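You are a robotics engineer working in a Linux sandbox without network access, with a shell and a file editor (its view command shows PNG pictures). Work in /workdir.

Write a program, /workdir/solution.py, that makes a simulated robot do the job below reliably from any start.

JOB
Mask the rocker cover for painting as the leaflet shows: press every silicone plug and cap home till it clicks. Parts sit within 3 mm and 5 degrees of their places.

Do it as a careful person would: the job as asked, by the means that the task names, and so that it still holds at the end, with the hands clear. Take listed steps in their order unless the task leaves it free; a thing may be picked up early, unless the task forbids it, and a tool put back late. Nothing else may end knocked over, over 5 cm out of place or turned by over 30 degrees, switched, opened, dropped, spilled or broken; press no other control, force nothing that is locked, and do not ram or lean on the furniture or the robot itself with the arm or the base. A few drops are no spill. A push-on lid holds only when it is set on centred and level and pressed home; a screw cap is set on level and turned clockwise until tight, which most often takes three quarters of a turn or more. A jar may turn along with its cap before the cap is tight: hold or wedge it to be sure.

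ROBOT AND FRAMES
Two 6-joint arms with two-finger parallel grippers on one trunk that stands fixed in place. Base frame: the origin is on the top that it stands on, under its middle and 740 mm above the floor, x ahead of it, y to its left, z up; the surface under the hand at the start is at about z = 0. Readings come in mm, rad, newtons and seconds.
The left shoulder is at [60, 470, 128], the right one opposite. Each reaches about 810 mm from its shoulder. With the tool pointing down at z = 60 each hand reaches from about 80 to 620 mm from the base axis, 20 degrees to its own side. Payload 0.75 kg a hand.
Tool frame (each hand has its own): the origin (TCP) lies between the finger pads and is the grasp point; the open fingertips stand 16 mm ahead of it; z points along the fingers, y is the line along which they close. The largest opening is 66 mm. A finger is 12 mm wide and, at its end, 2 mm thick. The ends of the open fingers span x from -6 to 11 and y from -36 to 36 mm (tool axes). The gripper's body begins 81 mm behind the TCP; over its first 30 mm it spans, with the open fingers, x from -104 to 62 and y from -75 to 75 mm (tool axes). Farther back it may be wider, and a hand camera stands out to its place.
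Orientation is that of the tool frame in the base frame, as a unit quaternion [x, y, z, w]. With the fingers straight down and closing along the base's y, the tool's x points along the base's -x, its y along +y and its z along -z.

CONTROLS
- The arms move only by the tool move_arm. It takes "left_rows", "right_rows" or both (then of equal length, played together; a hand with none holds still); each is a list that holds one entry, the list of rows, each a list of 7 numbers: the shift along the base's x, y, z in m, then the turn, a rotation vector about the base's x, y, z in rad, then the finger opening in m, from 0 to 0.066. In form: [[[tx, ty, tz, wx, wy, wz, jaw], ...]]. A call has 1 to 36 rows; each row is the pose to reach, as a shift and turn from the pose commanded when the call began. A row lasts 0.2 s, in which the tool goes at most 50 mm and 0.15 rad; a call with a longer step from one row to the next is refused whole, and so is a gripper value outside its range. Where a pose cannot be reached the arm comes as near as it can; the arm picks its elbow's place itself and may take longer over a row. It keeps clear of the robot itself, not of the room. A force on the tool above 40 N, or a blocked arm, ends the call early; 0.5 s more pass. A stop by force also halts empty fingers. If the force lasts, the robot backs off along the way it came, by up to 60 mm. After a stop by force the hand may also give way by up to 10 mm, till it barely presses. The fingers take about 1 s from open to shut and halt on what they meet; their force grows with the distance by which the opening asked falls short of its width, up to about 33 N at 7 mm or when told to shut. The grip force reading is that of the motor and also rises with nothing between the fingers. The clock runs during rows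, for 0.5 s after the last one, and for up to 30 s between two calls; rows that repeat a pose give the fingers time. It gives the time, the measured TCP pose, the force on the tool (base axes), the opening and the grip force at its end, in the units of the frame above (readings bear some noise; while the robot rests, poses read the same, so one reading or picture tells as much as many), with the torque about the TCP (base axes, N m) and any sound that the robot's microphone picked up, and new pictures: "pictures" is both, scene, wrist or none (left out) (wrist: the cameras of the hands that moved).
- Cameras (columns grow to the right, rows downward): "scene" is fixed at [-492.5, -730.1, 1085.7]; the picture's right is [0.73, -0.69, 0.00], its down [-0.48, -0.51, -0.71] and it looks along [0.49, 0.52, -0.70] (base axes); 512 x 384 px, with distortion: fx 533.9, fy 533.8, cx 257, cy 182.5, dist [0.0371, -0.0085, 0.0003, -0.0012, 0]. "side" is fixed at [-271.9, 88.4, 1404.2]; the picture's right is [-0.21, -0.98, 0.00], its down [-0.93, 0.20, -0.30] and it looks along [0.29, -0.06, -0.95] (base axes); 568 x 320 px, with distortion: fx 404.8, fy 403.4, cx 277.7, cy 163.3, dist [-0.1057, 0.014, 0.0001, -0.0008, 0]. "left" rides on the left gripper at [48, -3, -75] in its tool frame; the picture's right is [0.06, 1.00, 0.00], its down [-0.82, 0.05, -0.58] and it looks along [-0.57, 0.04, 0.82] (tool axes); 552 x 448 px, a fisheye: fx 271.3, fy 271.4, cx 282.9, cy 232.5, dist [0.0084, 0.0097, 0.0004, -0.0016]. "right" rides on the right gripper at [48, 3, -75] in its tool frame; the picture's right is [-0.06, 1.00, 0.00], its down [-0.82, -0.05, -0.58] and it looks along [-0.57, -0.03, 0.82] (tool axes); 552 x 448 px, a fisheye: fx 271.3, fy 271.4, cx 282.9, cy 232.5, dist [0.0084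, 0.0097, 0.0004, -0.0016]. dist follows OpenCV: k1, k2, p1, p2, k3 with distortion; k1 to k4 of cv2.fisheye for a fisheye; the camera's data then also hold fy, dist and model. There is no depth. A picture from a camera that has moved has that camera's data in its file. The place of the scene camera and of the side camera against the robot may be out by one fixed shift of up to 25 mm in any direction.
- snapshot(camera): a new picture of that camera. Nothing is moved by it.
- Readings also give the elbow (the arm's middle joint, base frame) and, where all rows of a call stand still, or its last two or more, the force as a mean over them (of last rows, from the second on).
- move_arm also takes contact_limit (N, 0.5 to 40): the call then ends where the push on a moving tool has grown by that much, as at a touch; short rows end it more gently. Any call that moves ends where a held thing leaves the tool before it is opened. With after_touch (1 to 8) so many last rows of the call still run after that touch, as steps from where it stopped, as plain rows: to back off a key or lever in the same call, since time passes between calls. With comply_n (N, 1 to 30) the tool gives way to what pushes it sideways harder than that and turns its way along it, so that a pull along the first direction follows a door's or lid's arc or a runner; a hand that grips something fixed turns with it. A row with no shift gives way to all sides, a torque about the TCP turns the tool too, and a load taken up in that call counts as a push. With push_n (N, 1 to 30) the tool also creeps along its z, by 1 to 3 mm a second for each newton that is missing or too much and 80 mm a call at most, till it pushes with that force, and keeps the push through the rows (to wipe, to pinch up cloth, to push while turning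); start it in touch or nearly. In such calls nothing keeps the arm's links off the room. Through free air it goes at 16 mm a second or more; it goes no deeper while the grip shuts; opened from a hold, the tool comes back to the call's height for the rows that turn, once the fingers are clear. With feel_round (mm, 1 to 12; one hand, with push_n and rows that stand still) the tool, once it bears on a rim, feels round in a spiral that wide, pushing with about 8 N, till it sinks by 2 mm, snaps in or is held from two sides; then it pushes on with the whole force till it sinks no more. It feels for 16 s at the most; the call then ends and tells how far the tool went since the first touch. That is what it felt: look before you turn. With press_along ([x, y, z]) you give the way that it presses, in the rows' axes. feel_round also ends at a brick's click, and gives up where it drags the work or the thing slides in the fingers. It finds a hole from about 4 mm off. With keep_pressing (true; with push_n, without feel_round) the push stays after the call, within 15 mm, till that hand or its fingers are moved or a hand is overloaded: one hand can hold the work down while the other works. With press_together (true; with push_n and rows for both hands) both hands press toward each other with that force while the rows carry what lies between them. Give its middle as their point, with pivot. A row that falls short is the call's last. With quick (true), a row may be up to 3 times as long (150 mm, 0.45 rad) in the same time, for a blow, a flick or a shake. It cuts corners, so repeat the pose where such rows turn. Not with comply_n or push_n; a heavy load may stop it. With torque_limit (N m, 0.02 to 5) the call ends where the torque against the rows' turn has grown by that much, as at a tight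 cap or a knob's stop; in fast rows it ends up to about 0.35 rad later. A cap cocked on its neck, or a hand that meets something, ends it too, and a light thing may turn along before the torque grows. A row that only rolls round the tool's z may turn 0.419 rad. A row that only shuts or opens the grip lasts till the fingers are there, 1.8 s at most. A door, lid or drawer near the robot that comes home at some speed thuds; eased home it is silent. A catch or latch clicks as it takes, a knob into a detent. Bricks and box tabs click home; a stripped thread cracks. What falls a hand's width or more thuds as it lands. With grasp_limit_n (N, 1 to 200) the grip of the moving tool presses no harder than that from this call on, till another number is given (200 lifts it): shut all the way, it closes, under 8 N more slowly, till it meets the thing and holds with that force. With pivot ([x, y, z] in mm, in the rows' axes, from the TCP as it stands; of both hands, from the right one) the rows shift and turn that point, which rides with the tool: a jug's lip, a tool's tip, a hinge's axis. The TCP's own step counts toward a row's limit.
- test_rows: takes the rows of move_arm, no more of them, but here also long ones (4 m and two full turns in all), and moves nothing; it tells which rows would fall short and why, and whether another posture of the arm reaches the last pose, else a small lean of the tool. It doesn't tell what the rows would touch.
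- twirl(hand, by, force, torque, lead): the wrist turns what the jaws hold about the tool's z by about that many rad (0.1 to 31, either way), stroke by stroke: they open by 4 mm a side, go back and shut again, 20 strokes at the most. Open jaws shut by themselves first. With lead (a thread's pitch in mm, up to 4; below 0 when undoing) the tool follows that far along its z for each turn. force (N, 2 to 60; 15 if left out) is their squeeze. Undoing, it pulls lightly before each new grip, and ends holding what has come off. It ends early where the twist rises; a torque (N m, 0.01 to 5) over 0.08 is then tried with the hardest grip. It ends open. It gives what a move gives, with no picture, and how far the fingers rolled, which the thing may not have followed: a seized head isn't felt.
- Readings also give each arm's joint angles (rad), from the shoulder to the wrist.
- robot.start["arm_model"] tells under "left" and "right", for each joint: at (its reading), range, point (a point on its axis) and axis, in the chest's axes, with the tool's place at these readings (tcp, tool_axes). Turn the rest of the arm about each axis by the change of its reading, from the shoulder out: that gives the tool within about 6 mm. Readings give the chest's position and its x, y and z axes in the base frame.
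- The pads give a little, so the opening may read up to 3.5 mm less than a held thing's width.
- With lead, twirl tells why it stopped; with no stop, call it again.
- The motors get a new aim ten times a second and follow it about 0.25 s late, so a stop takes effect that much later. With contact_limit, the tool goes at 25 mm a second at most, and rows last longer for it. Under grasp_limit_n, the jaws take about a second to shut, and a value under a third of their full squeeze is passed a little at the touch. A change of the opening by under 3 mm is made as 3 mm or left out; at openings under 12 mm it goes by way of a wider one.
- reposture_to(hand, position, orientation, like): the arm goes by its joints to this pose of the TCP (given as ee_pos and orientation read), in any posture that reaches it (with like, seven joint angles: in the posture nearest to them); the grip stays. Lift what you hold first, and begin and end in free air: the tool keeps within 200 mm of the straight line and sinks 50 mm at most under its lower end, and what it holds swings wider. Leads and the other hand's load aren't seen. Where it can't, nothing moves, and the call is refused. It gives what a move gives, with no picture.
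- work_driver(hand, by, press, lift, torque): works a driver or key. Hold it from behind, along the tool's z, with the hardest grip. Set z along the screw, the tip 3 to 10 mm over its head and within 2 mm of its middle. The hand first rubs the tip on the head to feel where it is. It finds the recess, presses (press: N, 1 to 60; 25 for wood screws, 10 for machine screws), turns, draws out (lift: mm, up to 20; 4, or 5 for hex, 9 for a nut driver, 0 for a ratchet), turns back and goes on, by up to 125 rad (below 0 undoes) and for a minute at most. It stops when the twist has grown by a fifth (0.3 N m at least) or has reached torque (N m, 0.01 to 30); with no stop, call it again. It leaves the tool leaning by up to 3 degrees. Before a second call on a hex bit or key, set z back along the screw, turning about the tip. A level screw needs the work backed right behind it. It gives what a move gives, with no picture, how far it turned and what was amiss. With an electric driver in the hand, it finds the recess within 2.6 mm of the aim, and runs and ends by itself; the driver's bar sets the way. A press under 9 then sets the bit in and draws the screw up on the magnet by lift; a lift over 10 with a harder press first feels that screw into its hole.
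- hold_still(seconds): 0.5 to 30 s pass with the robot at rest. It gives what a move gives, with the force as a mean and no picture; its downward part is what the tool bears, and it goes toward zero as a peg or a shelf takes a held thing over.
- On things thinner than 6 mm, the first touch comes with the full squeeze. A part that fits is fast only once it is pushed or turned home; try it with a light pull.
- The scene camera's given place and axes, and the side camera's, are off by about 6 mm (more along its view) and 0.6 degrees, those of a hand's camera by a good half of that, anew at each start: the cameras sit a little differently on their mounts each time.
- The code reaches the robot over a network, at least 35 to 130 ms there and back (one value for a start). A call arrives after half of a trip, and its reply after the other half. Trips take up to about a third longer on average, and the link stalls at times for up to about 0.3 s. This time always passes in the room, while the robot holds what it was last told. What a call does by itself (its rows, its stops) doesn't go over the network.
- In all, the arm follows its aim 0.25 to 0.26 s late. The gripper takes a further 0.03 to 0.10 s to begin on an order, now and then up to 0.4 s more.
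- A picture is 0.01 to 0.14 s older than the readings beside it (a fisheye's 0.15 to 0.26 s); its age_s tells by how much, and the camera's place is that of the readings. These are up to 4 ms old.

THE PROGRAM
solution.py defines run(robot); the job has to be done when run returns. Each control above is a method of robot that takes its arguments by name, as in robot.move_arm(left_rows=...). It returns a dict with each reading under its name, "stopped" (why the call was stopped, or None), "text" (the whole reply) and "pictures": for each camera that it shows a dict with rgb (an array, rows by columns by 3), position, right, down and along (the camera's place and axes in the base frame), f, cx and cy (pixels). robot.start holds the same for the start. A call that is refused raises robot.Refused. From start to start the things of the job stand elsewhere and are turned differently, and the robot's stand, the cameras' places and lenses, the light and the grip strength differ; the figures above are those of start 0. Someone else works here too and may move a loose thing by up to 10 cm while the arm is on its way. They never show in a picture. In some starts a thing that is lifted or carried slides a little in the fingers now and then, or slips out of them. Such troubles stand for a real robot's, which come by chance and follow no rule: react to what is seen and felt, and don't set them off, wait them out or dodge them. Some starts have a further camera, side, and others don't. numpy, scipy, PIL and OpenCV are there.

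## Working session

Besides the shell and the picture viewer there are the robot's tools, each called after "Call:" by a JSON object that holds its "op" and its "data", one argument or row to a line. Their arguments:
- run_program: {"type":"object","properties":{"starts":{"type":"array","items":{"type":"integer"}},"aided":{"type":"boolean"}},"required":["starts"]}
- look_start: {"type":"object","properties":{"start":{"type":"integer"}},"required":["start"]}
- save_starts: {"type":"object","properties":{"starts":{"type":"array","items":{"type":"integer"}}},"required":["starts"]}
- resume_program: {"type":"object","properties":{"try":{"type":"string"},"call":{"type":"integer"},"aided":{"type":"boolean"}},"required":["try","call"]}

Start 0 reads:
t: 0.0
left_ee_pos: [278.3, 313.2, 327.5]
left_orientation: [0.0, 1.0, 0.003, -0.004]
left_ft_force: [-0.2, 0.7, 0.1]
left_wrist_torque: [-0.02, -0.06, 0.0]
left_grip_width: 65.9
left_finger_force: 0.1
left_joint angles: [0.623, -0.244, 0.0, 1.497, 0.0, 1.897, 0.623]
left_elbow: [47.9, 479.0, 433.9]
right_ee_pos: [395.7, -469.9, 204.5]
right_orientation: [-0.002, 1.0, -0.001, -0.005]
right_ft_force: [-0.2, -0.6, 0.4]
right_wrist_torque: [-0.03, -0.02, -0.04]
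right_grip_width: 65.9
right_finger_force: 0.0
right_joint angles: [0.002, -0.068, 0.0, 1.73, -0.002, 1.492, -0.003]
right_elbow: [99.3, -469.8, 430.8]
chest position: [-0.0, -0.1, 128.1]
chest axes: [[1.0, 0.0, 0.0], [0.0, 1.0, 0.0], [0.0, 0.0, 1.0]]
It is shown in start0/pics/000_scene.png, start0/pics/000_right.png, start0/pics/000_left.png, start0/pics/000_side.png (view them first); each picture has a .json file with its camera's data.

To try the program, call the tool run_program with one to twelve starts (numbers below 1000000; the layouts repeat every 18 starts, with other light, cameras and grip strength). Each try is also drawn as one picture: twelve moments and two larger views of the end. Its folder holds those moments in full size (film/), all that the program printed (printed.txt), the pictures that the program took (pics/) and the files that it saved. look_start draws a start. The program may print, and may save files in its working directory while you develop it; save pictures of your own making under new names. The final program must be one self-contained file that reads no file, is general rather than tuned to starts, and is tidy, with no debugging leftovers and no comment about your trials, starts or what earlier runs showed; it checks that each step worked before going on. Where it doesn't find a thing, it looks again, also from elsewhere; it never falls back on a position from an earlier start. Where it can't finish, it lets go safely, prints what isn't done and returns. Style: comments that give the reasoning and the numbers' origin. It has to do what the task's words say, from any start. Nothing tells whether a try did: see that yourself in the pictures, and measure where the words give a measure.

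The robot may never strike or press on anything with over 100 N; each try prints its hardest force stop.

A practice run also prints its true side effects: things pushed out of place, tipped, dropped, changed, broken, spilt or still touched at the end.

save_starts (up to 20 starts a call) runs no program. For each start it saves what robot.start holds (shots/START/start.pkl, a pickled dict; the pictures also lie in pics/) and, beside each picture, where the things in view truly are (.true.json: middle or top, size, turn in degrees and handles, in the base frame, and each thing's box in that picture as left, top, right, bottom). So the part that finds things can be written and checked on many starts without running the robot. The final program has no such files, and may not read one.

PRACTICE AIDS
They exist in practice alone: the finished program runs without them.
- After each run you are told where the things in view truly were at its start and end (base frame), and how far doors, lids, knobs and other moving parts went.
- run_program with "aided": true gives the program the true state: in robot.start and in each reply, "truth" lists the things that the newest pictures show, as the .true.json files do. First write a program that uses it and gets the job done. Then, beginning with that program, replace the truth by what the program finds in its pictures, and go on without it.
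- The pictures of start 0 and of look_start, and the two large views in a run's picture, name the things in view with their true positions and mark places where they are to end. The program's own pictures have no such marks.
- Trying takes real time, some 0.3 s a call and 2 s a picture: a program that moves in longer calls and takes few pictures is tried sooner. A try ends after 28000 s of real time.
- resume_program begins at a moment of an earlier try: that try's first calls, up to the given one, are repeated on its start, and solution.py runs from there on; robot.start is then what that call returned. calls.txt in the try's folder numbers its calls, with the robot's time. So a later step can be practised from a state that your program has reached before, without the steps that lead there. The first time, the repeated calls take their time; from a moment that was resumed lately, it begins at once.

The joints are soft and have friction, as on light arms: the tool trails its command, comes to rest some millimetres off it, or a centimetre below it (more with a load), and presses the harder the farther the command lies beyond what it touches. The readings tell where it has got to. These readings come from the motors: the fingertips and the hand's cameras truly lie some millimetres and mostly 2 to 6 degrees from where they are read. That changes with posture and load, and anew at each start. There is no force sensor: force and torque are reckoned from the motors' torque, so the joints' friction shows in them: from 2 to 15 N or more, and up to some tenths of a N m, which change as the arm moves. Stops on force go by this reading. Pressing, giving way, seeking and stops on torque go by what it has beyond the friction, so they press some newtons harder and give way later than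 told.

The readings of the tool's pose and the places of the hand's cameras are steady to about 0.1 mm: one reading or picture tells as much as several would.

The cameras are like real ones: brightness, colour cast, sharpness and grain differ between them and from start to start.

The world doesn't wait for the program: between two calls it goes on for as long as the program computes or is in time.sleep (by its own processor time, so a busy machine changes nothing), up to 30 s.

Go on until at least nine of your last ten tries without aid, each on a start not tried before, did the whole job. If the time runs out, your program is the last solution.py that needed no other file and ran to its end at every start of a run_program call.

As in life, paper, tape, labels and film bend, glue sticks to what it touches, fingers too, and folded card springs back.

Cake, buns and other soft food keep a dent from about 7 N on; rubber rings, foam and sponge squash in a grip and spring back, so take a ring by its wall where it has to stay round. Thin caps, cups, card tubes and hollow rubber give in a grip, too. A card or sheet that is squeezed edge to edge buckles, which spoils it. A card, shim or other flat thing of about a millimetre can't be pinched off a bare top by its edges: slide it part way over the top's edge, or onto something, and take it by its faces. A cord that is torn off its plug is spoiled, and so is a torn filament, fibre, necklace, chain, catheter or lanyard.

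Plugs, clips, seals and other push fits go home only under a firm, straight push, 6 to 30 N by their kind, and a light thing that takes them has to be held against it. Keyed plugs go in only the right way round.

```bash
cd /workdir; ls -laR . | head -60; nproc; free -g; python3 -c "import numpy, scipy, cv2, PIL; print(numpy.__version__, scipy.__version__, cv2.__version__, PIL.__version__)"; python3 --version
```

```text
.:
total 16
drwxr-xr-x  4 agent agent 4096 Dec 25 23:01 .
drwxr-xr-x 22 root  root  4096 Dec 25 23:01 ..
drwxr-xr-x  2 agent agent 4096 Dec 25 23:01 pics
drwxr-xr-x  3 agent agent 4096 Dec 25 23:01 start0

./pics:
total 8
drwxr-xr-x 2 agent agent 4096 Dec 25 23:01 .
drwxr-xr-x 4 agent agent 4096 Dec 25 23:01 ..

./start0:
total 12
drwxr-xr-x 3 agent agent 4096 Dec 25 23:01 .
drwxr-xr-x 4 agent agent 4096 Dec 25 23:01 ..
drwxr-xr-x 2 agent agent 4096 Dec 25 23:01 pics

./start0/pics:
total 1280
drwxr-xr-x 2 agent agent   4096 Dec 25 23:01 .
drwxr-xr-x 3 agent agent   4096 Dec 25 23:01 ..
-rw-r--r-- 1 agent agent    271 Jan  1  1970 000_left.json
-rw-r--r-- 1 agent agent 388211 Jan  1  1970 000_left.png
-rw-r--r-- 1 agent agent    272 Jan  1  1970 000_right.json
-rw-r--r-- 1 agent agent 305165 Jan  1  1970 000_right.png
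-rw-r--r-- 1 agent agent    275 Jan  1  1970 000_scene.json
-rw-r--r-- 1 agent agent 321518 Jan  1  1970 000_scene.png
-rw-r--r-- 1 agent agent    275 Jan  1  1970 000_side.json
-rw-r--r-- 1 agent agent 264033 Jan  1  1970 000_side.png
2
               total        used        free      shared  buff/cache   available
Mem:               3           0           3           0           0           3
Swap:              0           0           0
2.3.5 1.16.1 4.12.0 12.3.0
Python 3.13.15
```

View /workdir/start0/pics/000_scene.png

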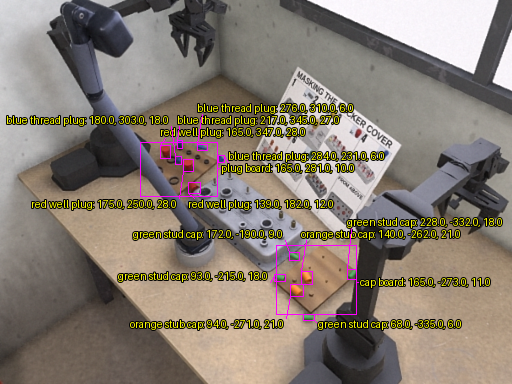

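View /workdir/start0/pics/000_right.png

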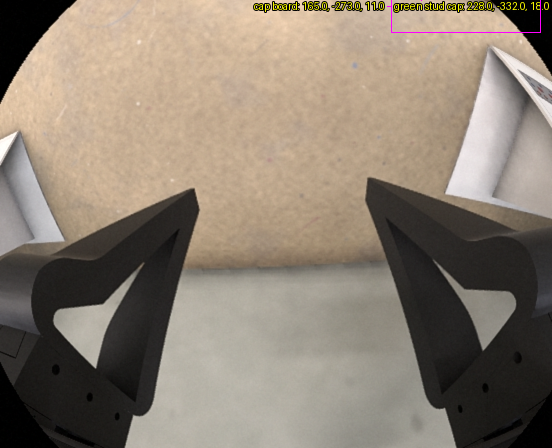

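View /workdir/start0/pics/000_left.png

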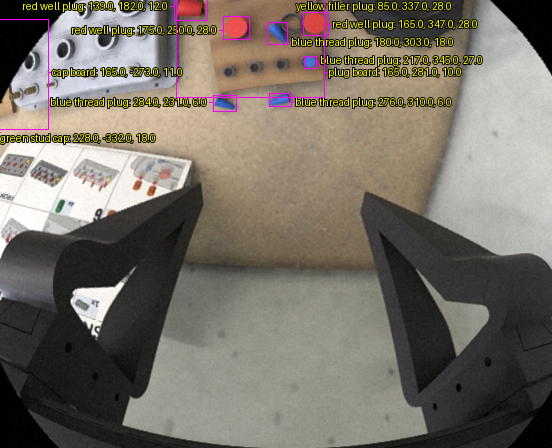

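View /workdir/start0/pics/000_side.png

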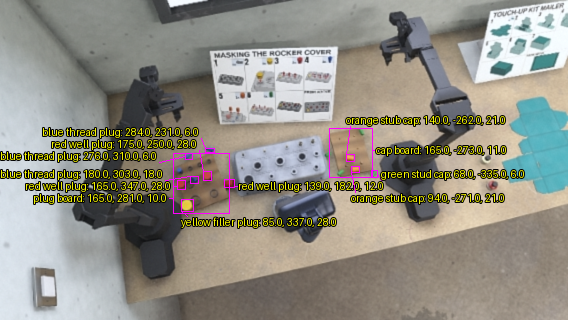

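Call:
{"op": "save_starts", "data": {
  "starts": [0,1,2,3,4,5,6,7,8,9,10,11,12,13,14,15,16,17]
}}

```text
shots/0: start.pkl, pics/000_scene.true.json, pics/000_right.true.json, pics/000_left.true.json, pics/000_side.true.json
shots/1: start.pkl, pics/000_scene.true.json, pics/000_right.true.json, pics/000_left.true.json, pics/000_side.true.json
shots/2: start.pkl, pics/000_scene.true.json, pics/000_right.true.json, pics/000_left.true.json, pics/000_side.true.json
shots/3: start.pkl, pics/000_scene.true.json, pics/000_right.true.json, pics/000_left.true.json, pics/000_side.true.json
shots/4: start.pkl, pics/000_scene.true.json, pics/000_right.true.json, pics/000_left.true.json, pics/000_side.true.json
shots/5: start.pkl, pics/000_scene.true.json, pics/000_right.true.json, pics/000_left.true.json, pics/000_side.true.json
shots/6: start.pkl, pics/000_scene.true.json, pics/000_right.true.json, pics/000_left.true.json, pics/000_side.true.json
shots/7: start.pkl, pics/000_scene.true.json, pics/000_right.true.json, pics/000_left.true.json, pics/000_side.true.json
shots/8: start.pkl, pics/000_scene.true.json, pics/000_right.true.json, pics/000_left.true.json, pics/000_side.true.json
shots/9: start.pkl, pics/000_scene.true.json, pics/000_right.true.json, pics/000_left.true.json, pics/000_side.true.json
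shots/10: start.pkl, pics/000_scene.true.json, pics/000_right.true.json, pics/000_left.true.json, pics/000_side.true.json
shots/11: start.pkl, pics/000_scene.true.json, pics/000_right.true.json, pics/000_left.true.json, pics/000_side.true.json
shots/12: start.pkl, pics/000_scene.true.json, pics/000_right.true.json, pics/000_left.true.json, pics/000_side.true.json
shots/13: start.pkl, pics/000_scene.true.json, pics/000_right.true.json, pics/000_left.true.json, pics/000_side.true.json
shots/14: start.pkl, pics/000_scene.true.json, pics/000_right.true.json, pics/000_left.true.json, pics/000_side.true.json
shots/15: start.pkl, pics/000_scene.true.json, pics/000_right.true.json, pics/000_left.true.json, pics/000_side.true.json
shots/16: start.pkl, pics/000_scene.true.json, pics/000_right.true.json, pics/000_left.true.json, pics/000_side.true.json
shots/17: start.pkl, pics/000_scene.true.json, pics/000_right.true.json, pics/000_left.true.json, pics/000_side.true.json
```

```bash
cd /workdir; cat start0/pics/*.json; ls -R shots | head -40
```

```text
{"position": [230.3, 310.4, 403.1], "right": [-0.0583, 0.9983, 0.0049], "down": [0.8202, 0.0451, 0.5703], "along": [0.5692, 0.0373, -0.8214], "f": 271.3, "cx": 282.9, "cy": 232.5, "fy": 271.4, "dist": [0.0084, 0.0097, 0.0004, -0.0016], "model": "fisheye", "age_s": 0.181}{"position": [348.4, -468.2, 278.8], "right": [0.0583, 0.9983, -0.0035], "down": [0.8226, -0.046, 0.5669], "along": [0.5658, -0.036, -0.8238], "f": 271.3, "cx": 282.9, "cy": 232.5, "fy": 271.4, "dist": [0.0084, 0.0097, 0.0004, -0.0016], "model": "fisheye", "age_s": 0.199}{"position": [-492.5, -730.1, 1085.7], "right": [0.7285, -0.685, 0.0], "down": [-0.4802, -0.5107, -0.7131], "along": [0.4885, 0.5195, -0.701], "f": 533.9, "cx": 257.0, "cy": 182.5, "fy": 533.8, "dist":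 [0.0371, -0.0085, 0.0003, -0.0012, 0], "model": "radial", "age_s": 0.025}{"position": [-271.9, 88.4, 1404.2], "right": [-0.2051, -0.9787, 0.0], "down": [-0.9333, 0.1956, -0.3012], "along": [0.2948, -0.0618, -0.9536], "f": 404.8, "cx": 277.7, "cy": 163.3, "fy": 403.4, "dist": [-0.1057, 0.014, 0.0001, -0.0008, 0], "model": "radial", "age_s": 0.054}shots:
0
1
10
11
12
13
14
15
16
17
2
3
4
5
6
7
8
9

shots/0:
pics
start.pkl

shots/0/pics:
000_left.json
000_left.png
000_left.true.json
000_right.json
000_right.png
000_right.true.json
000_scene.json
000_scene.png
000_scene.true.json
000_side.json
000_side.png
000_side.true.json

shots/1:
pics
```

```bash
cd /workdir; cat shots/0/pics/000_side.true.json; echo; python3 -c "
import pickle
d=pickle.load(open('shots/0/start.pkl','rb'))
for k,v in d.items():
    if k=='pictures':
        for c,p in v.items(): print(c,{a:(b if a!='rgb' else b.shape) for a,b in p.items()})
    else: print(k,':',v)
"
```

```text
{"time_s": 0.0, "things": [{"name": "yellow filler plug", "centre": [85.0, 337.0, 28.0], "size": [37.0, 37.0, 32.0], "yaw": 65.0, "tilt": 0, "foot_top_z": [12.0, 44.0], "box": [181, 199, 193, 211]}, {"name": "red well plug", "centre": [139.0, 182.0, 12.0], "size": [29.0, 29.0, 32.0], "yaw": 165.0, "tilt": 82, "foot_top_z": [-8.0, 32.0], "box": [224, 179, 234, 187]}, {"name": "red well plug", "centre": [165.0, 347.0, 28.0], "size": [29.0, 29.0, 32.0], "yaw": -156.0, "tilt": 0, "foot_top_z": [12.0, 44.0], "box": [177, 180, 185, 189]}, {"name": "red well plug", "centre": [175.0, 250.0, 28.0], "size": [29.0, 29.0, 32.0], "yaw": -80.0, "tilt": 0, "foot_top_z": [12.0, 44.0], "box": [203, 171, 211, 180]}, {"name": "blue thread plug", "centre": [217.0, 345.0, 27.0], "size": [16.0, 16.0, 30.0], "yaw": -80.0, "tilt": 0, "foot_top_z": [12.0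, 42.0]}, {"name": "blue thread plug", "centre": [284.0, 231.0, 6.0], "size": [16.0, 16.0, 30.0], "yaw": -59.0, "tilt": 82, "foot_top_z": [-6.0, 17.0], "box": [205, 148, 214, 152]}, {"name": "blue thread plug", "centre": [180.0, 303.0, 18.0], "size": [16.0, 16.0, 30.0], "yaw": -14.0, "tilt": 82, "foot_top_z": [6.0, 29.0], "box": [190, 176, 198, 183]}, {"name": "blue thread plug", "centre": [276.0, 310.0, 6.0], "size": [16.0, 16.0, 30.0], "yaw": -158.0, "tilt": 82, "foot_top_z": [-6.0, 17.0], "box": [185, 153, 192, 159]}, {"name": "orange stub cap", "centre": [140.0, -262.0, 21.0], "size": [18.0, 18.0, 26.0], "yaw": -1.0, "tilt": 90, "foot_top_z": [12.0, 30.0], "box": [346, 154, 354, 161]}, {"name": "orange stub cap", "centre": [94.0, -271.0, 21.0], "size": [18.0, 18.0, 26.0], "yaw": -27.0, "tilt": 90, "foot_top_z": [12.0, 30.0], "box": [351, 166, 359, 172]}, {"name": "green stud cap", "centre": [172.0, -190.0, 9.0], "size": [12.0, 12.0, 24.0], "yaw": 47.0, "tilt": 107, "foot_top_z": [-3.0, 21.0]}, {"name": "green stud cap", "centre": [68.0, -335.0, 6.0], "size": [12.0, 12.0, 24.0], "yaw": -137.0, "tilt": 90, "foot_top_z": [-2.0, 15.0], "box": [371, 170, 377, 177]}, {"name": "green stud cap", "centre": [93.0, -215.0, 18.0], "size": [12.0, 12.0, 24.0], "yaw": -154.0, "tilt": 90, "foot_top_z": [12.0, 24.0]}, {"name": "green stud cap", "centre": [228.0, -332.0, 18.0], "size": [12.0, 12.0, 24.0], "yaw": -85.0, "tilt": 90, "foot_top_z": [12.0, 24.0]}, {"name": "plug board", "centre": [165.0, 281.0, 10.0], "size": [150.0, 180.0, 19.0], "yaw": -80.0, "tilt": 0, "foot_top_z": [0.0, 19.0], "box": [173, 153, 229, 213]}, {"name": "cap board", "centre": [165.0, -273.0, 11.0], "size": [120.0, 170.0, 21.0], "yaw": -90.0, "tilt": 0, "foot_top_z": [0.0, 21.0], "box": [329, 128, 372, 177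]}]}
stopped : None
text : t: 0.0
left_ee_pos: [278.3, 313.2, 327.5]
left_orientation: [0.0, 1.0, 0.003, -0.004]
left_ft_force: [-0.2, 0.7, 0.1]
left_wrist_torque: [-0.02, -0.06, 0.0]
left_grip_width: 65.9
left_finger_force: 0.1
left_joint angles: [0.623, -0.244, 0.0, 1.497, 0.0, 1.897, 0.623]
left_elbow: [47.9, 479.0, 433.9]
right_ee_pos: [395.7, -469.9, 204.5]
right_orientation: [-0.002, 1.0, -0.001, -0.005]
right_ft_force: [-0.2, -0.6, 0.4]
right_wrist_torque: [-0.03, -0.02, -0.04]
right_grip_width: 65.9
right_finger_force: 0.0
right_joint angles: [0.002, -0.068, 0.0, 1.73, -0.002, 1.492, -0.003]
right_elbow: [99.3, -469.8, 430.8]
chest position: [-0.0, -0.1, 128.1]
chest axes: [[1.0, 0.0, 0.0], [0.0, 1.0, 0.0], [0.0, 0.0, 1.0]]
t : 0.0
left_ee_pos : [278.3, 313.2, 327.5]
left_orientation : [0.0, 1.0, 0.003, -0.004]
left_ft_force : [-0.2, 0.7, 0.1]
left_wrist_torque : [-0.02, -0.06, 0.0]
left_grip_width : 65.9
left_finger_force : 0.1
left_joint angles : [0.623, -0.244, 0.0, 1.497, 0.0, 1.897, 0.623]
left_elbow : [47.9, 479.0, 433.9]
right_ee_pos : [395.7, -469.9, 204.5]
right_orientation : [-0.002, 1.0, -0.001, -0.005]
right_ft_force : [-0.2, -0.6, 0.4]
right_wrist_torque : [-0.03, -0.02, -0.04]
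right_grip_width : 65.9
right_finger_force : 0.0
right_joint angles : [0.002, -0.068, 0.0, 1.73, -0.002, 1.492, -0.003]
right_elbow : [99.3, -469.8, 430.8]
chest position : [-0.0, -0.1, 128.1]
chest axes : [[1.0, 0.0, 0.0], [0.0, 1.0, 0.0], [0.0, 0.0, 1.0]]
scene {'position': array([-492.5, -730.1, 1085.7]), 'right': array([ 0.7285, -0.685 ,  0.    ]), 'down': array([-0.4802, -0.5107, -0.7131]), 'along': array([ 0.4885,  0.5195, -0.701 ]), 'f': 533.9, 'cx': 257.0, 'cy': 182.5, 'fy': 533.8, 'dist': array([ 0.0371, -0.0085,  0.0003, -0.0012,  0.    ]), 'model': 'radial', 'age_s': 0.025, 'rgb': (384, 512, 3)}
right {'position': array([ 348.4, -468.2,  278.8]), 'right': array([ 0.0583,  0.9983, -0.0035]), 'down': array([ 0.8226, -0.046 ,  0.5669]), 'along': array([ 0.5658, -0.036 , -0.8238]), 'f': 271.3, 'cx': 282.9, 'cy': 232.5, 'fy': 271.4, 'dist': array([ 0.0084,  0.0097,  0.0004, -0.0016]), 'model': 'fisheye', 'age_s': 0.199, 'rgb': (448, 552, 3)}
left {'position': array([230.3, 310.4, 403.1]), 'right': array([-0.0583,  0.9983,  0.0049]), 'down': array([0.8202, 0.0451, 0.5703]), 'along': array([ 0.5692,  0.0373, -0.8214]), 'f': 271.3, 'cx': 282.9, 'cy': 232.5, 'fy': 271.4, 'dist': array([ 0.0084,  0.0097,  0.0004, -0.0016]), 'model': 'fisheye', 'age_s': 0.181, 'rgb': (448, 552, 3)}
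side {'position': array([-271.9,   88.4, 1404.2]), 'right': array([-0.2051, -0.9787,  0.    ]), 'down': array([-0.9333,  0.1956, -0.3012]), 'along': array([ 0.2948, -0.0618, -0.9536]), 'f': 404.8, 'cx': 277.7, 'cy': 163.3, 'fy': 403.4, 'dist': array([-1.057e-01,  1.400e-02,  1.000e-04, -8.000e-04,  0.000e+00]), 'model': 'radial', 'age_s': 0.054, 'rgb': (320, 568, 3)}
arm_model : {'left': {'at': [0.62361, -0.24365, 0.0, 1.49697, -0.00035, 1.89752, 0.62326], 'range': [[-3.05433, 3.05433], [-1.81514, 1.22173], [0.0, 0.0], [0.03491, 3.10669], [-3.05433, 3.05433], [-1.8326, 2.19911], [-3.05433, 3.05433]], 'point': [[60.0, 470.0, -48.0], [60.0, 470.0, 0.0], [60.0, 470.0, 0.0], [48.2, 478.5, 305.5], [202.4, 367.6, 368.0], [279.5, 312.1, 399.2], [278.8, 312.7, 294.5]], 'axis': [[0.0, 0.0, -1.0], [0.5839, 0.8118, 0.0], [0.0, 0.0, 0.0], [0.5839, 0.8118, 0.0], [-0.7712, 0.5547, -0.3122], [0.5838, 0.8119, 0.0003], [0.0073, -0.0057, 1.0]], 'slides': [False, False, False, False, False, False, False], 'tcp': [278.1, 313.2, 199.5], 'tool_axes': [[-1.0, -0.0006, 0.0065], [-0.0006, 1.0, 0.0057], [-0.0065, 0.0057, -1.0]]}, 'right': {'at': [0.00122, -0.06789, 0.0, 1.72875, -0.00157, 1.49208, -0.00314], 'range': [[-3.05433, 3.05433], [-1.81514, 1.22173], [0.0, 0.0], [0.03491, 3.10669], [-3.05433, 3.05433], [-1.8326, 2.19911], [-3.05433, 3.05433]], 'point': [[60.0, -470.0, -48.0], [60.0, -470.0, 0.0], [60.0, -470.0, 0.0], [99.0, -470.0, 303.4], [298.2, -469.7, 285.4], [397.8, -469.6, 276.4], [396.7, -469.8, 171.7]], 'axis': [[0.0, 0.0, 1.0], [-0.0012, 1.0, 0.0], [0.0, 0.0, 0.0], [-0.0012, 1.0, 0.0], [0.996, 0.0012, -0.0899], [-0.0013, 1.0, -0.0016], [-0.0113, -0.0016, -0.9999]], 'slides': [False, False, False, False, False, False, False], 'tcp': [395.7, -469.9, 76.7], 'tool_axes': [[-0.9999,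 -0.0037, 0.0105], [-0.0037, 1.0, -0.0016], [-0.0105, -0.0016, -0.9999]]}}
```

```bash
cd /workdir; mkdir -p v; python3 -c "
from PIL import Image
import os
ims=[]
W=Image.new('RGB',(512*3,384*3))
for i in range(9):
    W.paste(Image.open(f'shots/{i}/pics/000_scene.png'),((i%3)*512,(i//3)*384))
W.save('v/a.png')
for i in range(9):
    W.paste(Image.open(f'shots/{i+9}/pics/000_scene.png'),((i%3)*512,(i//3)*384))
W.save('v/b.png')
for i in range(18): print(i, sorted(f for f in os.listdir(f'shots/{i}/pics') if f.endswith('png')))
"
```

```text
0 ['000_left.png', '000_right.png', '000_scene.png', '000_side.png']
1 ['000_left.png', '000_right.png', '000_scene.png', '000_side.png']
2 ['000_left.png', '000_right.png', '000_scene.png', '000_side.png']
3 ['000_left.png', '000_right.png', '000_scene.png', '000_side.png']
4 ['000_left.png', '000_right.png', '000_scene.png', '000_side.png']
5 ['000_left.png', '000_right.png', '000_scene.png', '000_side.png']
6 ['000_left.png', '000_right.png', '000_scene.png', '000_side.png']
7 ['000_left.png', '000_right.png', '000_scene.png', '000_side.png']
8 ['000_left.png', '000_right.png', '000_scene.png', '000_side.png']
9 ['000_left.png', '000_right.png', '000_scene.png', '000_side.png']
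10 ['000_left.png', '000_right.png', '000_scene.png', '000_side.png']
11 ['000_left.png', '000_right.png', '000_scene.png', '000_side.png']
12 ['000_left.png', '000_right.png', '000_scene.png', '000_side.png']
13 ['000_left.png', '000_right.png', '000_scene.png', '000_side.png']
14 ['000_left.png', '000_right.png', '000_scene.png', '000_side.png']
15 ['000_left.png', '000_right.png', '000_scene.png', '000_side.png']
16 ['000_left.png', '000_right.png', '000_scene.png', '000_side.png']
17 ['000_left.png', '000_right.png', '000_scene.png', '000_side.png']
```

View /workdir/v/a.png

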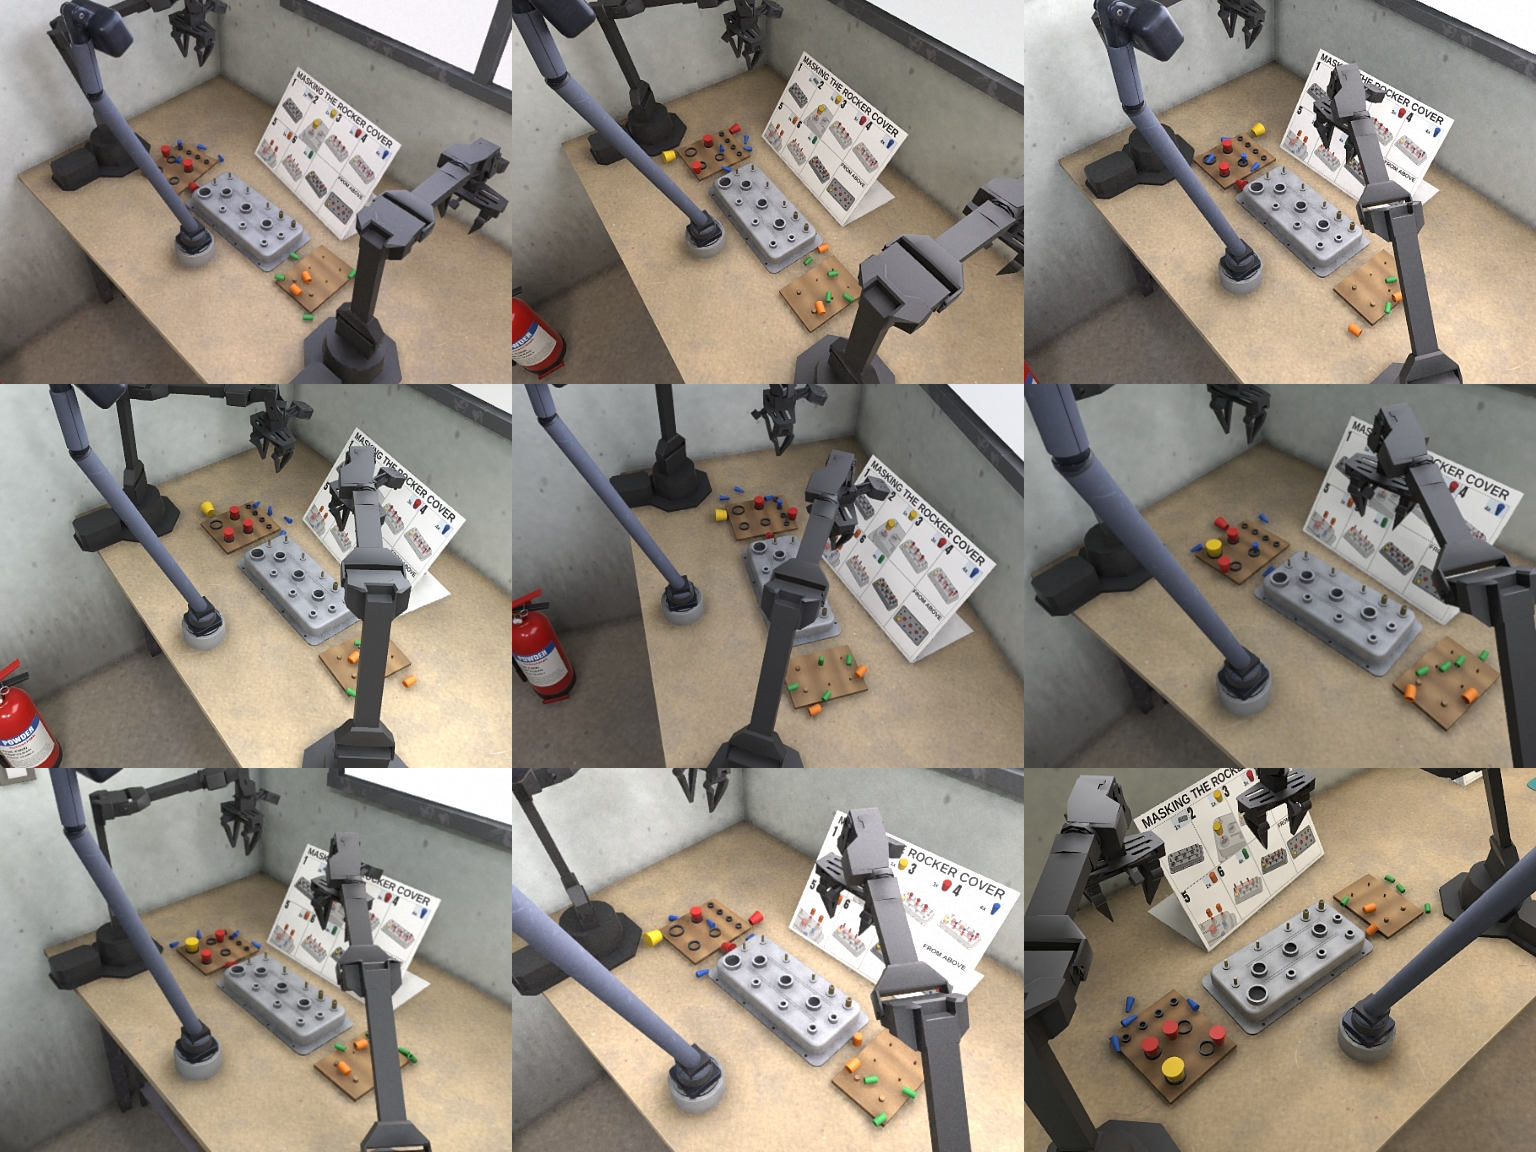

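View /workdir/v/b.png

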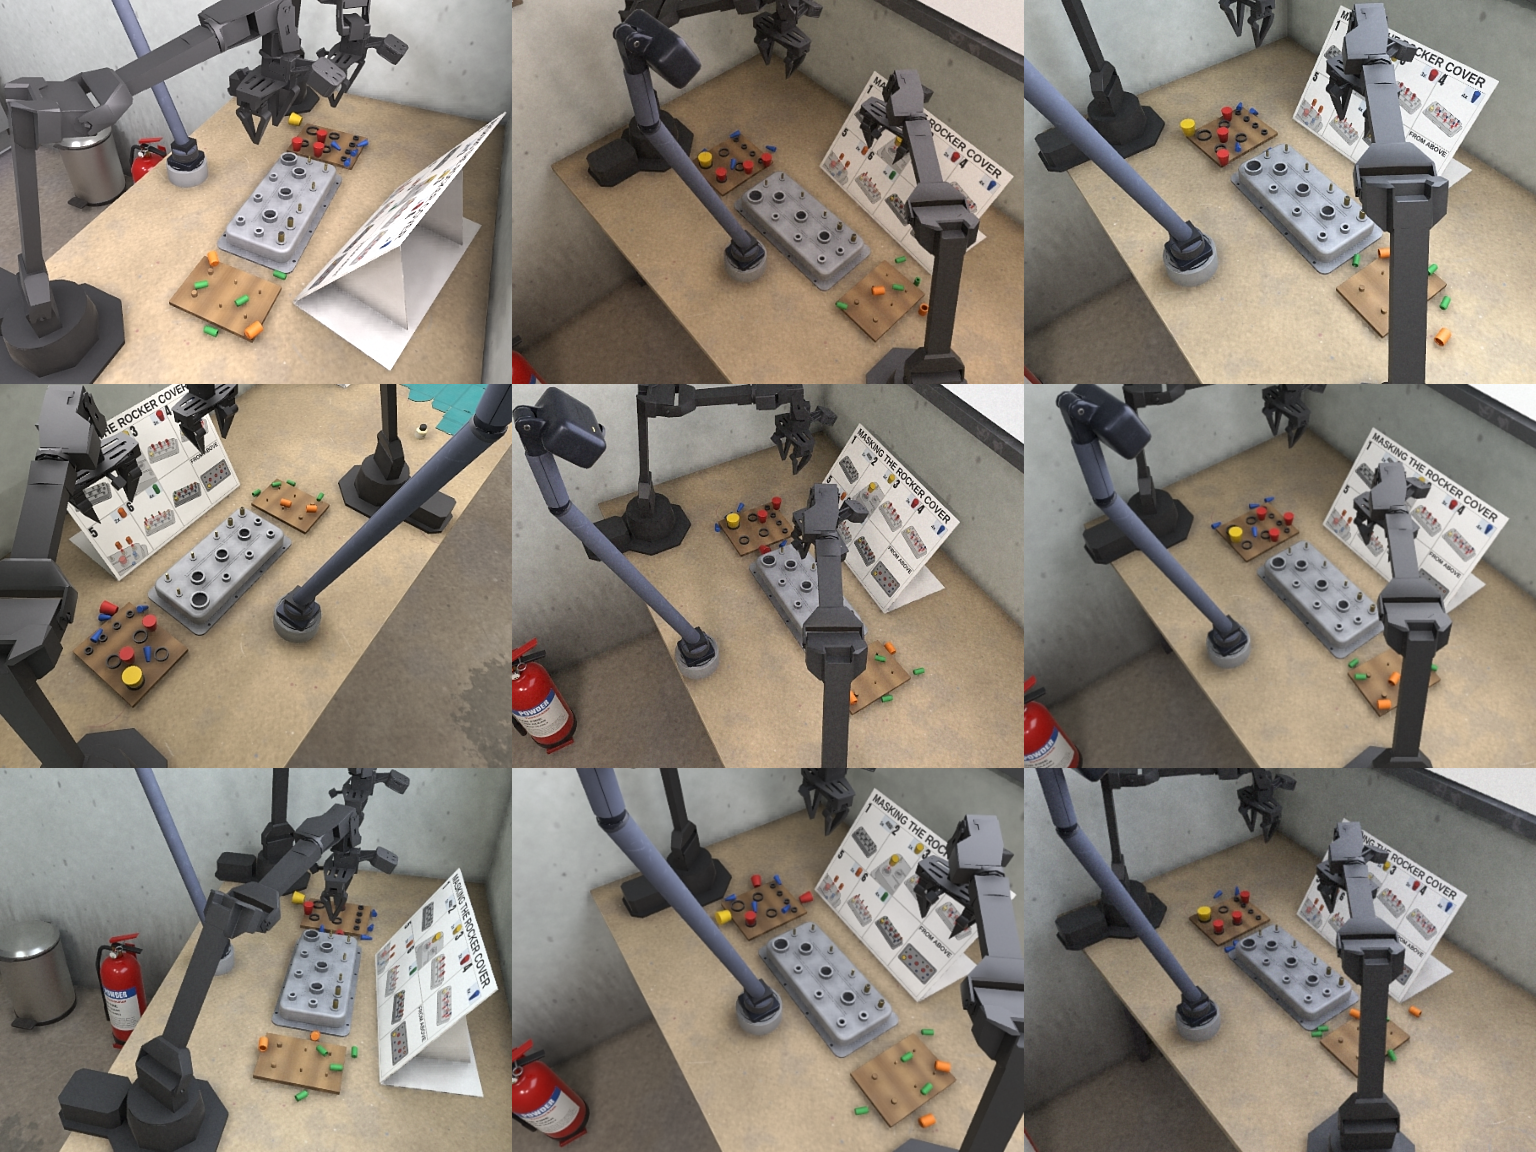

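```bash
cd /workdir; python3 -c "
import json,glob,pickle
for i in range(18):
    T={}
    for f in sorted(glob.glob(f'shots/{i}/pics/*.true.json')):
        for t in json.load(open(f))['things']:
            T[(t['name'],tuple(t['centre']))]=t
    d=pickle.load(open(f'shots/{i}/start.pkl','rb'))
    print('---',i,d['left_ee_pos'],d['right_ee_pos'],d['chest position'], d['arm_model']['left']['point'][1], d['arm_model']['right']['point'][1])
    print('; '.join(f\"{t['name'].split()[0]} {[int(x) for x in t['centre']]} y{int(t['yaw'])} t{t['tilt']}\" for k,t in sorted(T.items())))
"
```

```text
--- 0 [278.3, 313.2, 327.5] [395.7, -469.9, 204.5] [-0.0, -0.1, 128.1] [60.0, 470.0, 0.0] [60.0, -470.0, 0.0]
blue [180, 303, 18] y-14 t82; blue [217, 345, 27] y-80 t0; blue [276, 310, 6] y-158 t82; blue [284, 231, 6] y-59 t82; cap [165, -273, 11] y-90 t0; green [68, -335, 6] y-137 t90; green [93, -215, 18] y-154 t90; green [172, -190, 9] y47 t107; green [228, -332, 18] y-85 t90; orange [94, -271, 21] y-27 t90; orange [140, -262, 21] y-1 t90; plug [165, 281, 10] y-80 t0; red [139, 182, 12] y165 t82; red [165, 347, 28] y-156 t0; red [175, 250, 28] y-80 t0; yellow [85, 337, 28] y65 t0
--- 1 [310.4, 281.4, 287.2] [395.7, -469.8, 204.5] [-0.1, 0.1, 127.9] [60.0, 470.0, 0.0] [60.0, -470.0, 0.0]
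blue [171, 187, 12] y-112 t112; blue [203, 268, 18] y124 t82; blue [270, 221, 14] y3 t124; blue [291, 265, 6] y138 t82; green [157, -305, 18] y99 t90; green [182, -199, 6] y93 t89; green [193, -332, 18] y164 t90; green [204, -265, 18] y180 t90; masking [429, 37, 133] y-93 t0; orange [123, -316, 21] y-121 t90; orange [235, -192, 9] y-101 t90; plug [174, 270, 10] y-90 t0; red [95, 225, 28] y-88 t0; red [179, 308, 28] y-90 t0; red [285, 325, 12] y-53 t82; yellow [53, 330, 16] y-87 t82
--- 2 [350.1, 434.4, 292.4] [289.9, 0.3, 226.0] [-0.1, 0.0, 128.0] [60.0, 470.0, 0.0] [60.0, -470.0, 0.0]
blue [166, 357, 18] y-128 t84; blue [234, 289, 27] y121 t0; blue [240, 251, 18] y137 t82; blue [260, 406, 6] y67 t82; green [185, -282, 18] y121 t89; green [245, -237, 18] y65 t90; green [273, -274, 18] y87 t90; green [324, -265, 6] y-31 t89; masking [466, 78, 133] y-87 t0; orange [97, -268, 9] y8 t88; orange [225, -278, 21] y74 t90; red [166, 288, 28] y-90 t0; red [174, 225, 15] y121 t69; red [229, 358, 28] y-90 t0; rocker [220, 40, 34] y-90 t0; yellow [347, 370, 16] y104 t82
--- 3 [349.4, 230.6, 227.7] [337.8, -106.8, 227.2] [0.1, 0.0, 128.0] [60.0, 470.0, 0.0] [60.0, -470.0, 0.0]
blue [350, 173, 6] y-61 t82; blue [361, 316, 18] y81 t82; blue [380, 275, 15] y-12 t180; blue [404, 220, 6] y13 t82; green [176, -326, 18] y36 t90; green [235, -306, 18] y56 t90; green [274, -239, 18] y61 t90; green [337, -229, 18] y117 t90; masking [507, -24, 133] y-98 t0; orange [236, -262, 21] y171 t90; orange [302, -371, 9] y91 t89; red [216, 238, 28] y-90 t0; red [279, 238, 28] y-90 t0; red [279, 308, 28] y-90 t0; rocker [270, -10, 34] y-90 t0; yellow [231, 379, 16] y-2 t82
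--- 4 [294.4, 196.9, 312.3] [349.3, -59.2, 227.1] [0.0, 0.1, 128.0] [60.0, 470.0, 0.0] [60.0, -470.0, 0.0]
blue [192, 382, 6] y-102 t82; blue [244, 407, 6] y-94 t82; blue [318, 335, 18] y76 t82; blue [336, 288, 27] y-90 t0; green [193, -290, 18] y88 t90; green [258, -329, 18] y118 t90; green [274, -247, 24] y-90 t0; green [338, -259, 18] y173 t90; masking [524, -72, 133] y-77 t0; orange [224, -350, 9] y-82 t88; orange [351, -296, 21] y140 t90; red [274, 176, 15] y137 t69; red [279, 308, 28] y-90 t0; red [359, 235, 28] y-25 t0; rocker [270, -10, 34] y-90 t0; yellow [161, 300, 16] y-60 t82
--- 5 [352.2, 335.6, 268.1] [351.8, -44.5, 225.9] [0.2, 0.1, 128.1] [60.0, 470.0, 0.0] [60.0, -470.0, 0.0]
blue [204, 363, 6] y60 t82; blue [259, 174, 6] y-64 t82; blue [283, 236, 27] y-45 t0; blue [399, 315, 6] y175 t82; green [241, -231, 18] y67 t89; green [278, -259, 18] y-98 t89; green [309, -275, 18] y92 t89; green [358, -303, 6] y-93 t89; masking [499, -11, 133] y-97 t0; orange [185, -238, 21] y119 t87; orange [250, -321, 21] y85 t88; red [193, 249, 28] y-56 t0; red [279, 308, 28] y-90 t0; red [307, 376, 12] y0 t82; rocker [270, -10, 34] y-90 t0; yellow [216, 308, 28] y-90 t0
--- 6 [390.1, 352.2, 279.4] [352.5, -34.0, 224.9] [-0.0, 0.1, 128.0] [60.0, 470.0, 0.0] [60.0, -470.0, 0.0]
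blue [198, 425, 6] y-85 t82; blue [271, 412, 15] y86 t180; blue [359, 345, 18] y88 t82; blue [369, 267, 15] y-17 t127; green [259, -169, 18] y-160 t90; green [345, -182, 18] y-92 t89; green [361, -287, 12] y-24 t143; green [368, -258, 6] y10 t90; masking [513, 61, 133] y-88 t0; orange [219, -221, 21] y172 t90; orange [298, -194, 21] y-108 t88; red [216, 288, 28] y-90 t0; red [255, 229, 14] y-59 t71; red [302, 347, 28] y-50 t0; rocker [270, 40, 34] y-90 t0; yellow [216, 358, 28] y-90 t0
--- 7 [351.5, 381.4, 300.2] [352.6, -37.3, 225.6] [0.1, -0.1, 128.0] [60.0, 470.0, 0.0] [60.0, -470.0, 0.0]
blue [181, 214, 6] y69 t82; blue [240, 401, 14] y70 t121; blue [291, 321, 18] y27 t82; blue [336, 222, 6] y118 t82; green [184, -274, 18] y90 t86; green [233, -218, 18] y-124 t90; green [264, -281, 18] y12 t90; green [363, -313, 6] y115 t89; masking [530, -24, 133] y-88 t0; orange [232, -176, 21] y-95 t88; orange [288, -144, 13] y94 t0; red [269, 228, 14] y121 t70; red [279, 358, 28] y-90 t0; red [386, 259, 12] y84 t82; rocker [270, 40, 34] y-90 t0; yellow [162, 376, 16] y-83 t82
--- 8 [350.9, 228.2, 228.5] [344.0, -84.3, 226.4] [0.1, 0.1, 128.3] [60.0, 470.0, 0.0] [60.0, -470.0, 0.0]
blue [258, 204, 18] y-55 t82; blue [273, 355, 18] y110 t82; blue [302, 311, 18] y-30 t82; blue [341, 294, 6] y-155 t82; green [137, -353, 6] y-137 t89; green [221, -358, 6] y-111 t89; green [260, -364, 6] y101 t89; green [268, -217, 18] y-170 t87; masking [487, -87, 133] y-79 t0; orange [170, -203, 14] y98 t128; orange [214, -239, 21] y-15 t90; red [162, 211, 28] y119 t0; red [219, 313, 28] y-84 t0; red [226, 269, 28] y77 t0; rocker [220, -10, 34] y-90 t0; yellow [157, 306, 28] y-84 t0
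--- 9 [321.0, 149.9, 228.6] [271.2, -103.3, 274.6] [0.0, -0.0, 127.8] [60.0, 470.0, 0.0] [60.0, -470.0, 0.0]
blue [301, 259, 18] y24 t82; blue [349, 207, 18] y38 t82; blue [353, 255, 18] y137 t82; blue [359, 300, 18] y-76 t82; green [221, -282, 18] y134 t89; green [281, -348, 6] y-86 t89; green [304, -278, 18] y153 t89; green [339, -189, 6] y-91 t89; orange [210, -221, 21] y-137 t90; orange [350, -323, 21] y150 t88; plug [274, 270, 10] y-90 t0; red [209, 206, 28] y85 t0; red [255, 268, 28] y163 t0; red [268, 208, 28] y151 t0; rocker [270, -10, 34] y-90 t0; yellow [150, 340, 16] y-83 t82
--- 10 [288.3, 207.1, 318.3] [343.6, -85.7, 226.8] [-0.0, -0.0, 128.0] [60.0, 470.0, 0.0] [60.0, -470.0, 0.0]
blue [136, 352, 6] y105 t82; blue [168, 255, 18] y-138 t82; blue [244, 340, 18] y164 t82; blue [294, 241, 6] y-163 t82; green [87, -232, 18] y26 t90; green [217, -286, 18] y-139 t90; green [263, -304, 12] y-19 t180; green [284, -238, 6] y70 t89; masking [424, -117, 133] y-96 t0; orange [174, -261, 21] y-172 t90; orange [217, -358, 13] y-108 t180; red [116, 238, 28] y-90 t0; red [186, 210, 28] y119 t0; red [241, 198, 28] y61 t0; rocker [170, -10, 34] y-90 t0; yellow [116, 308, 28] y-90 t0
--- 11 [330.3, 256.9, 278.4] [349.2, -58.1, 226.7] [0.1, -0.0, 128.0] [60.0, 470.0, 0.0] [60.0, -470.0, 0.0]
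blue [254, 223, 18] y118 t82; blue [310, 173, 6] y109 t82; blue [350, 355, 18] y101 t82; blue [369, 313, 13] y5 t43; green [260, -191, 6] y-50 t89; green [309, -254, 18] y164 t89; green [322, -357, 6] y108 t90; green [352, -298, 18] y-86 t90; masking [544, 35, 133] y-87 t0; orange [267, -396, 9] y-81 t90; orange [309, -220, 21] y-120 t90; red [200, 198, 28] y5 t0; red [243, 267, 28] y95 t0; red [296, 331, 28] y-128 t0; rocker [270, -10, 34] y-90 t0; yellow [189, 345, 28] y48 t0
--- 12 [318.5, 155.7, 278.4] [333.0, -121.8, 248.8] [0.0, -0.0, 128.0] [60.0, 470.0, 0.0] [60.0, -470.0, 0.0]
blue [186, 257, 18] y52 t82; blue [276, 187, 13] y-104 t43; blue [299, 291, 18] y-123 t82; blue [321, 254, 14] y-19 t118; green [163, -335, 18] y72 t90; green [261, -342, 6] y-84 t89; green [283, -300, 18] y69 t90; green [312, -252, 6] y-9 t90; masking [469, -41, 133] y-92 t0; orange [156, -283, 21] y-145 t90; orange [219, -258, 21] y-169 t90; red [208, 285, 28] y-179 t0; red [227, 208, 28] y-52 t0; red [332, 234, 12] y110 t82; rocker [220, -10, 34] y-90 t0; yellow [166, 308, 28] y-90 t0
--- 13 [415.7, 295.6, 228.5] [288.8, -25.8, 225.8] [-0.1, 0.1, 128.1] [60.0, 470.0, 0.0] [60.0, -470.0, 0.0]
blue [224, 381, 6] y159 t82; blue [275, 406, 6] y123 t82; blue [318, 422, 6] y-54 t82; blue [362, 231, 6] y-61 t82; green [272, -152, 6] y104 t89; green [335, -293, 6] y-107 t89; green [376, -207, 18] y43 t90; green [441, -272, 6] y80 t89; orange [259, -259, 21] y93 t90; orange [418, -192, 9] y-2 t89; plug [324, 320, 10] y-90 t0; red [299, 228, 14] y-120 t70; red [349, 334, 28] y-15 t0; red [412, 364, 28] y26 t0; rocker [320, 40, 34] y-90 t0; yellow [266, 358, 28] y-90 t0
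--- 14 [387.5, 297.1, 261.4] [338.4, -104.3, 227.3] [-0.0, 0.1, 128.0] [60.0, 470.0, 0.0] [60.0, -470.0, 0.0]
blue [196, 361, 6] y103 t82; blue [259, 262, 18] y-64 t82; blue [326, 359, 6] y76 t82; blue [378, 355, 6] y53 t82; green [189, -243, 18] y129 t90; green [205, -204, 6] y91 t89; green [329, -291, 18] y91 t90; green [335, -322, 18] y132 t90; masking [535, -27, 133] y-89 t0; orange [184, -323, 21] y-32 t90; orange [245, -293, 21] y18 t90; red [289, 211, 28] y-145 t0; red [309, 299, 28] y86 t0; red [358, 237, 28] y107 t0; rocker [270, -10, 34] y-90 t0; yellow [206, 275, 28] y85 t0
--- 15 [291.4, 202.7, 310.5] [289.0, -23.6, 226.4] [-0.0, -0.0, 128.1] [60.0, 470.0, 0.0] [60.0, -470.0, 0.0]
blue [243, 195, 15] y-82 t180; blue [364, 199, 6] y-79 t82; blue [372, 255, 6] y133 t82; blue [374, 333, 6] y9 t82; green [285, -356, 6] y-43 t89; green [306, -244, 18] y-125 t89; green [340, -282, 18] y-82 t90; green [371, -222, 6] y3 t89; masking [505, -71, 133] y-85 t0; orange [187, -258, 21] y-172 t90; orange [287, -203, 15] y91 t54; red [192, 272, 28] y0 t0; red [278, 320, 28] y-91 t0; red [292, 186, 12] y18 t82; rocker [270, -10, 34] y-90 t0; yellow [153, 341, 16] y80 t82
--- 16 [289.6, 204.7, 277.3] [335.1, -115.1, 227.8] [-0.0, 0.1, 128.1] [60.0, 470.0, 0.0] [60.0, -470.0, 0.0]
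blue [112, 342, 18] y112 t82; blue [151, 277, 18] y-59 t82; blue [220, 229, 18] y78 t82; blue [259, 332, 18] y-151 t82; green [59, -283, 6] y-109 t89; green [186, -318, 18] y109 t90; green [199, -250, 18] y103 t90; green [282, -228, 6] y-127 t89; masking [421, 45, 133] y-92 t0; orange [148, -361, 9] y-101 t88; orange [245, -301, 21] y153 t90; red [116, 238, 28] y-90 t0; red [207, 363, 12] y150 t82; red [288, 239, 12] y-126 t82; rocker [170, -10, 34] y-90 t0; yellow [66, 293, 16] y126 t82
--- 17 [407.9, 300.6, 228.2] [340.8, -96.0, 226.6] [-0.1, -0.1, 127.9] [60.0, 470.0, 0.0] [60.0, -470.0, 0.0]
blue [204, 167, 6] y99 t82; blue [236, 172, 6] y-146 t82; blue [311, 389, 6] y96 t82; blue [363, 358, 15] y84 t180; green [194, -195, 6] y57 t89; green [216, -192, 6] y56 t90; green [281, -344, 13] y-89 t50; green [346, -263, 18] y-26 t89; masking [524, -44, 133] y-93 t0; orange [298, -216, 21] y-173 t86; orange [421, -291, 9] y8 t90; red [216, 238, 28] y-90 t0; red [279, 238, 28] y-90 t0; red [352, 301, 28] y166 t0; rocker [270, -10, 34] y-90 t0; yellow [216, 308, 28] y-90 t0
```

Call:
{"op": "look_start", "data": {
  "start": 7
}}

```text
t: 0.0
left_ee_pos: [351.5, 381.4, 300.2]
left_orientation: [0.0, 1.0, 0.001, -0.004]
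left_ft_force: [0.5, -0.2, -0.2]
left_wrist_torque: [-0.02, -0.03, 0.04]
left_grip_width: 66.1
left_finger_force: 0.1
left_joint angles: [0.295, -0.15, 0.0, 1.497, 0.002, 1.803, 0.293]
left_elbow: [72.9, 466.2, 434.0]
right_ee_pos: [352.6, -37.3, 225.6]
right_orientation: [-0.001, 1.0, -0.007, -0.004]
right_ft_force: [-0.3, -0.6, -0.4]
right_wrist_torque: [0.04, 0.03, -0.03]
right_grip_width: 66.1
right_finger_force: 0.1
right_joint angles: [0.977, 0.78, 0.0, 0.36, -0.002, 2.019, 0.974]
right_elbow: [201.9, -260.0, 300.1]
chest position: [0.1, -0.1, 128.0]
chest axes: [[1.0, 0.0, 0.0], [0.0, 1.0, 0.0], [0.0, 0.0, 1.0]]
pictures: runs/002_start7/pics/000_scene.png, runs/002_start7/pics/000_right.png, runs/002_start7/pics/000_left.png, runs/002_start7/pics/000_side.png
```

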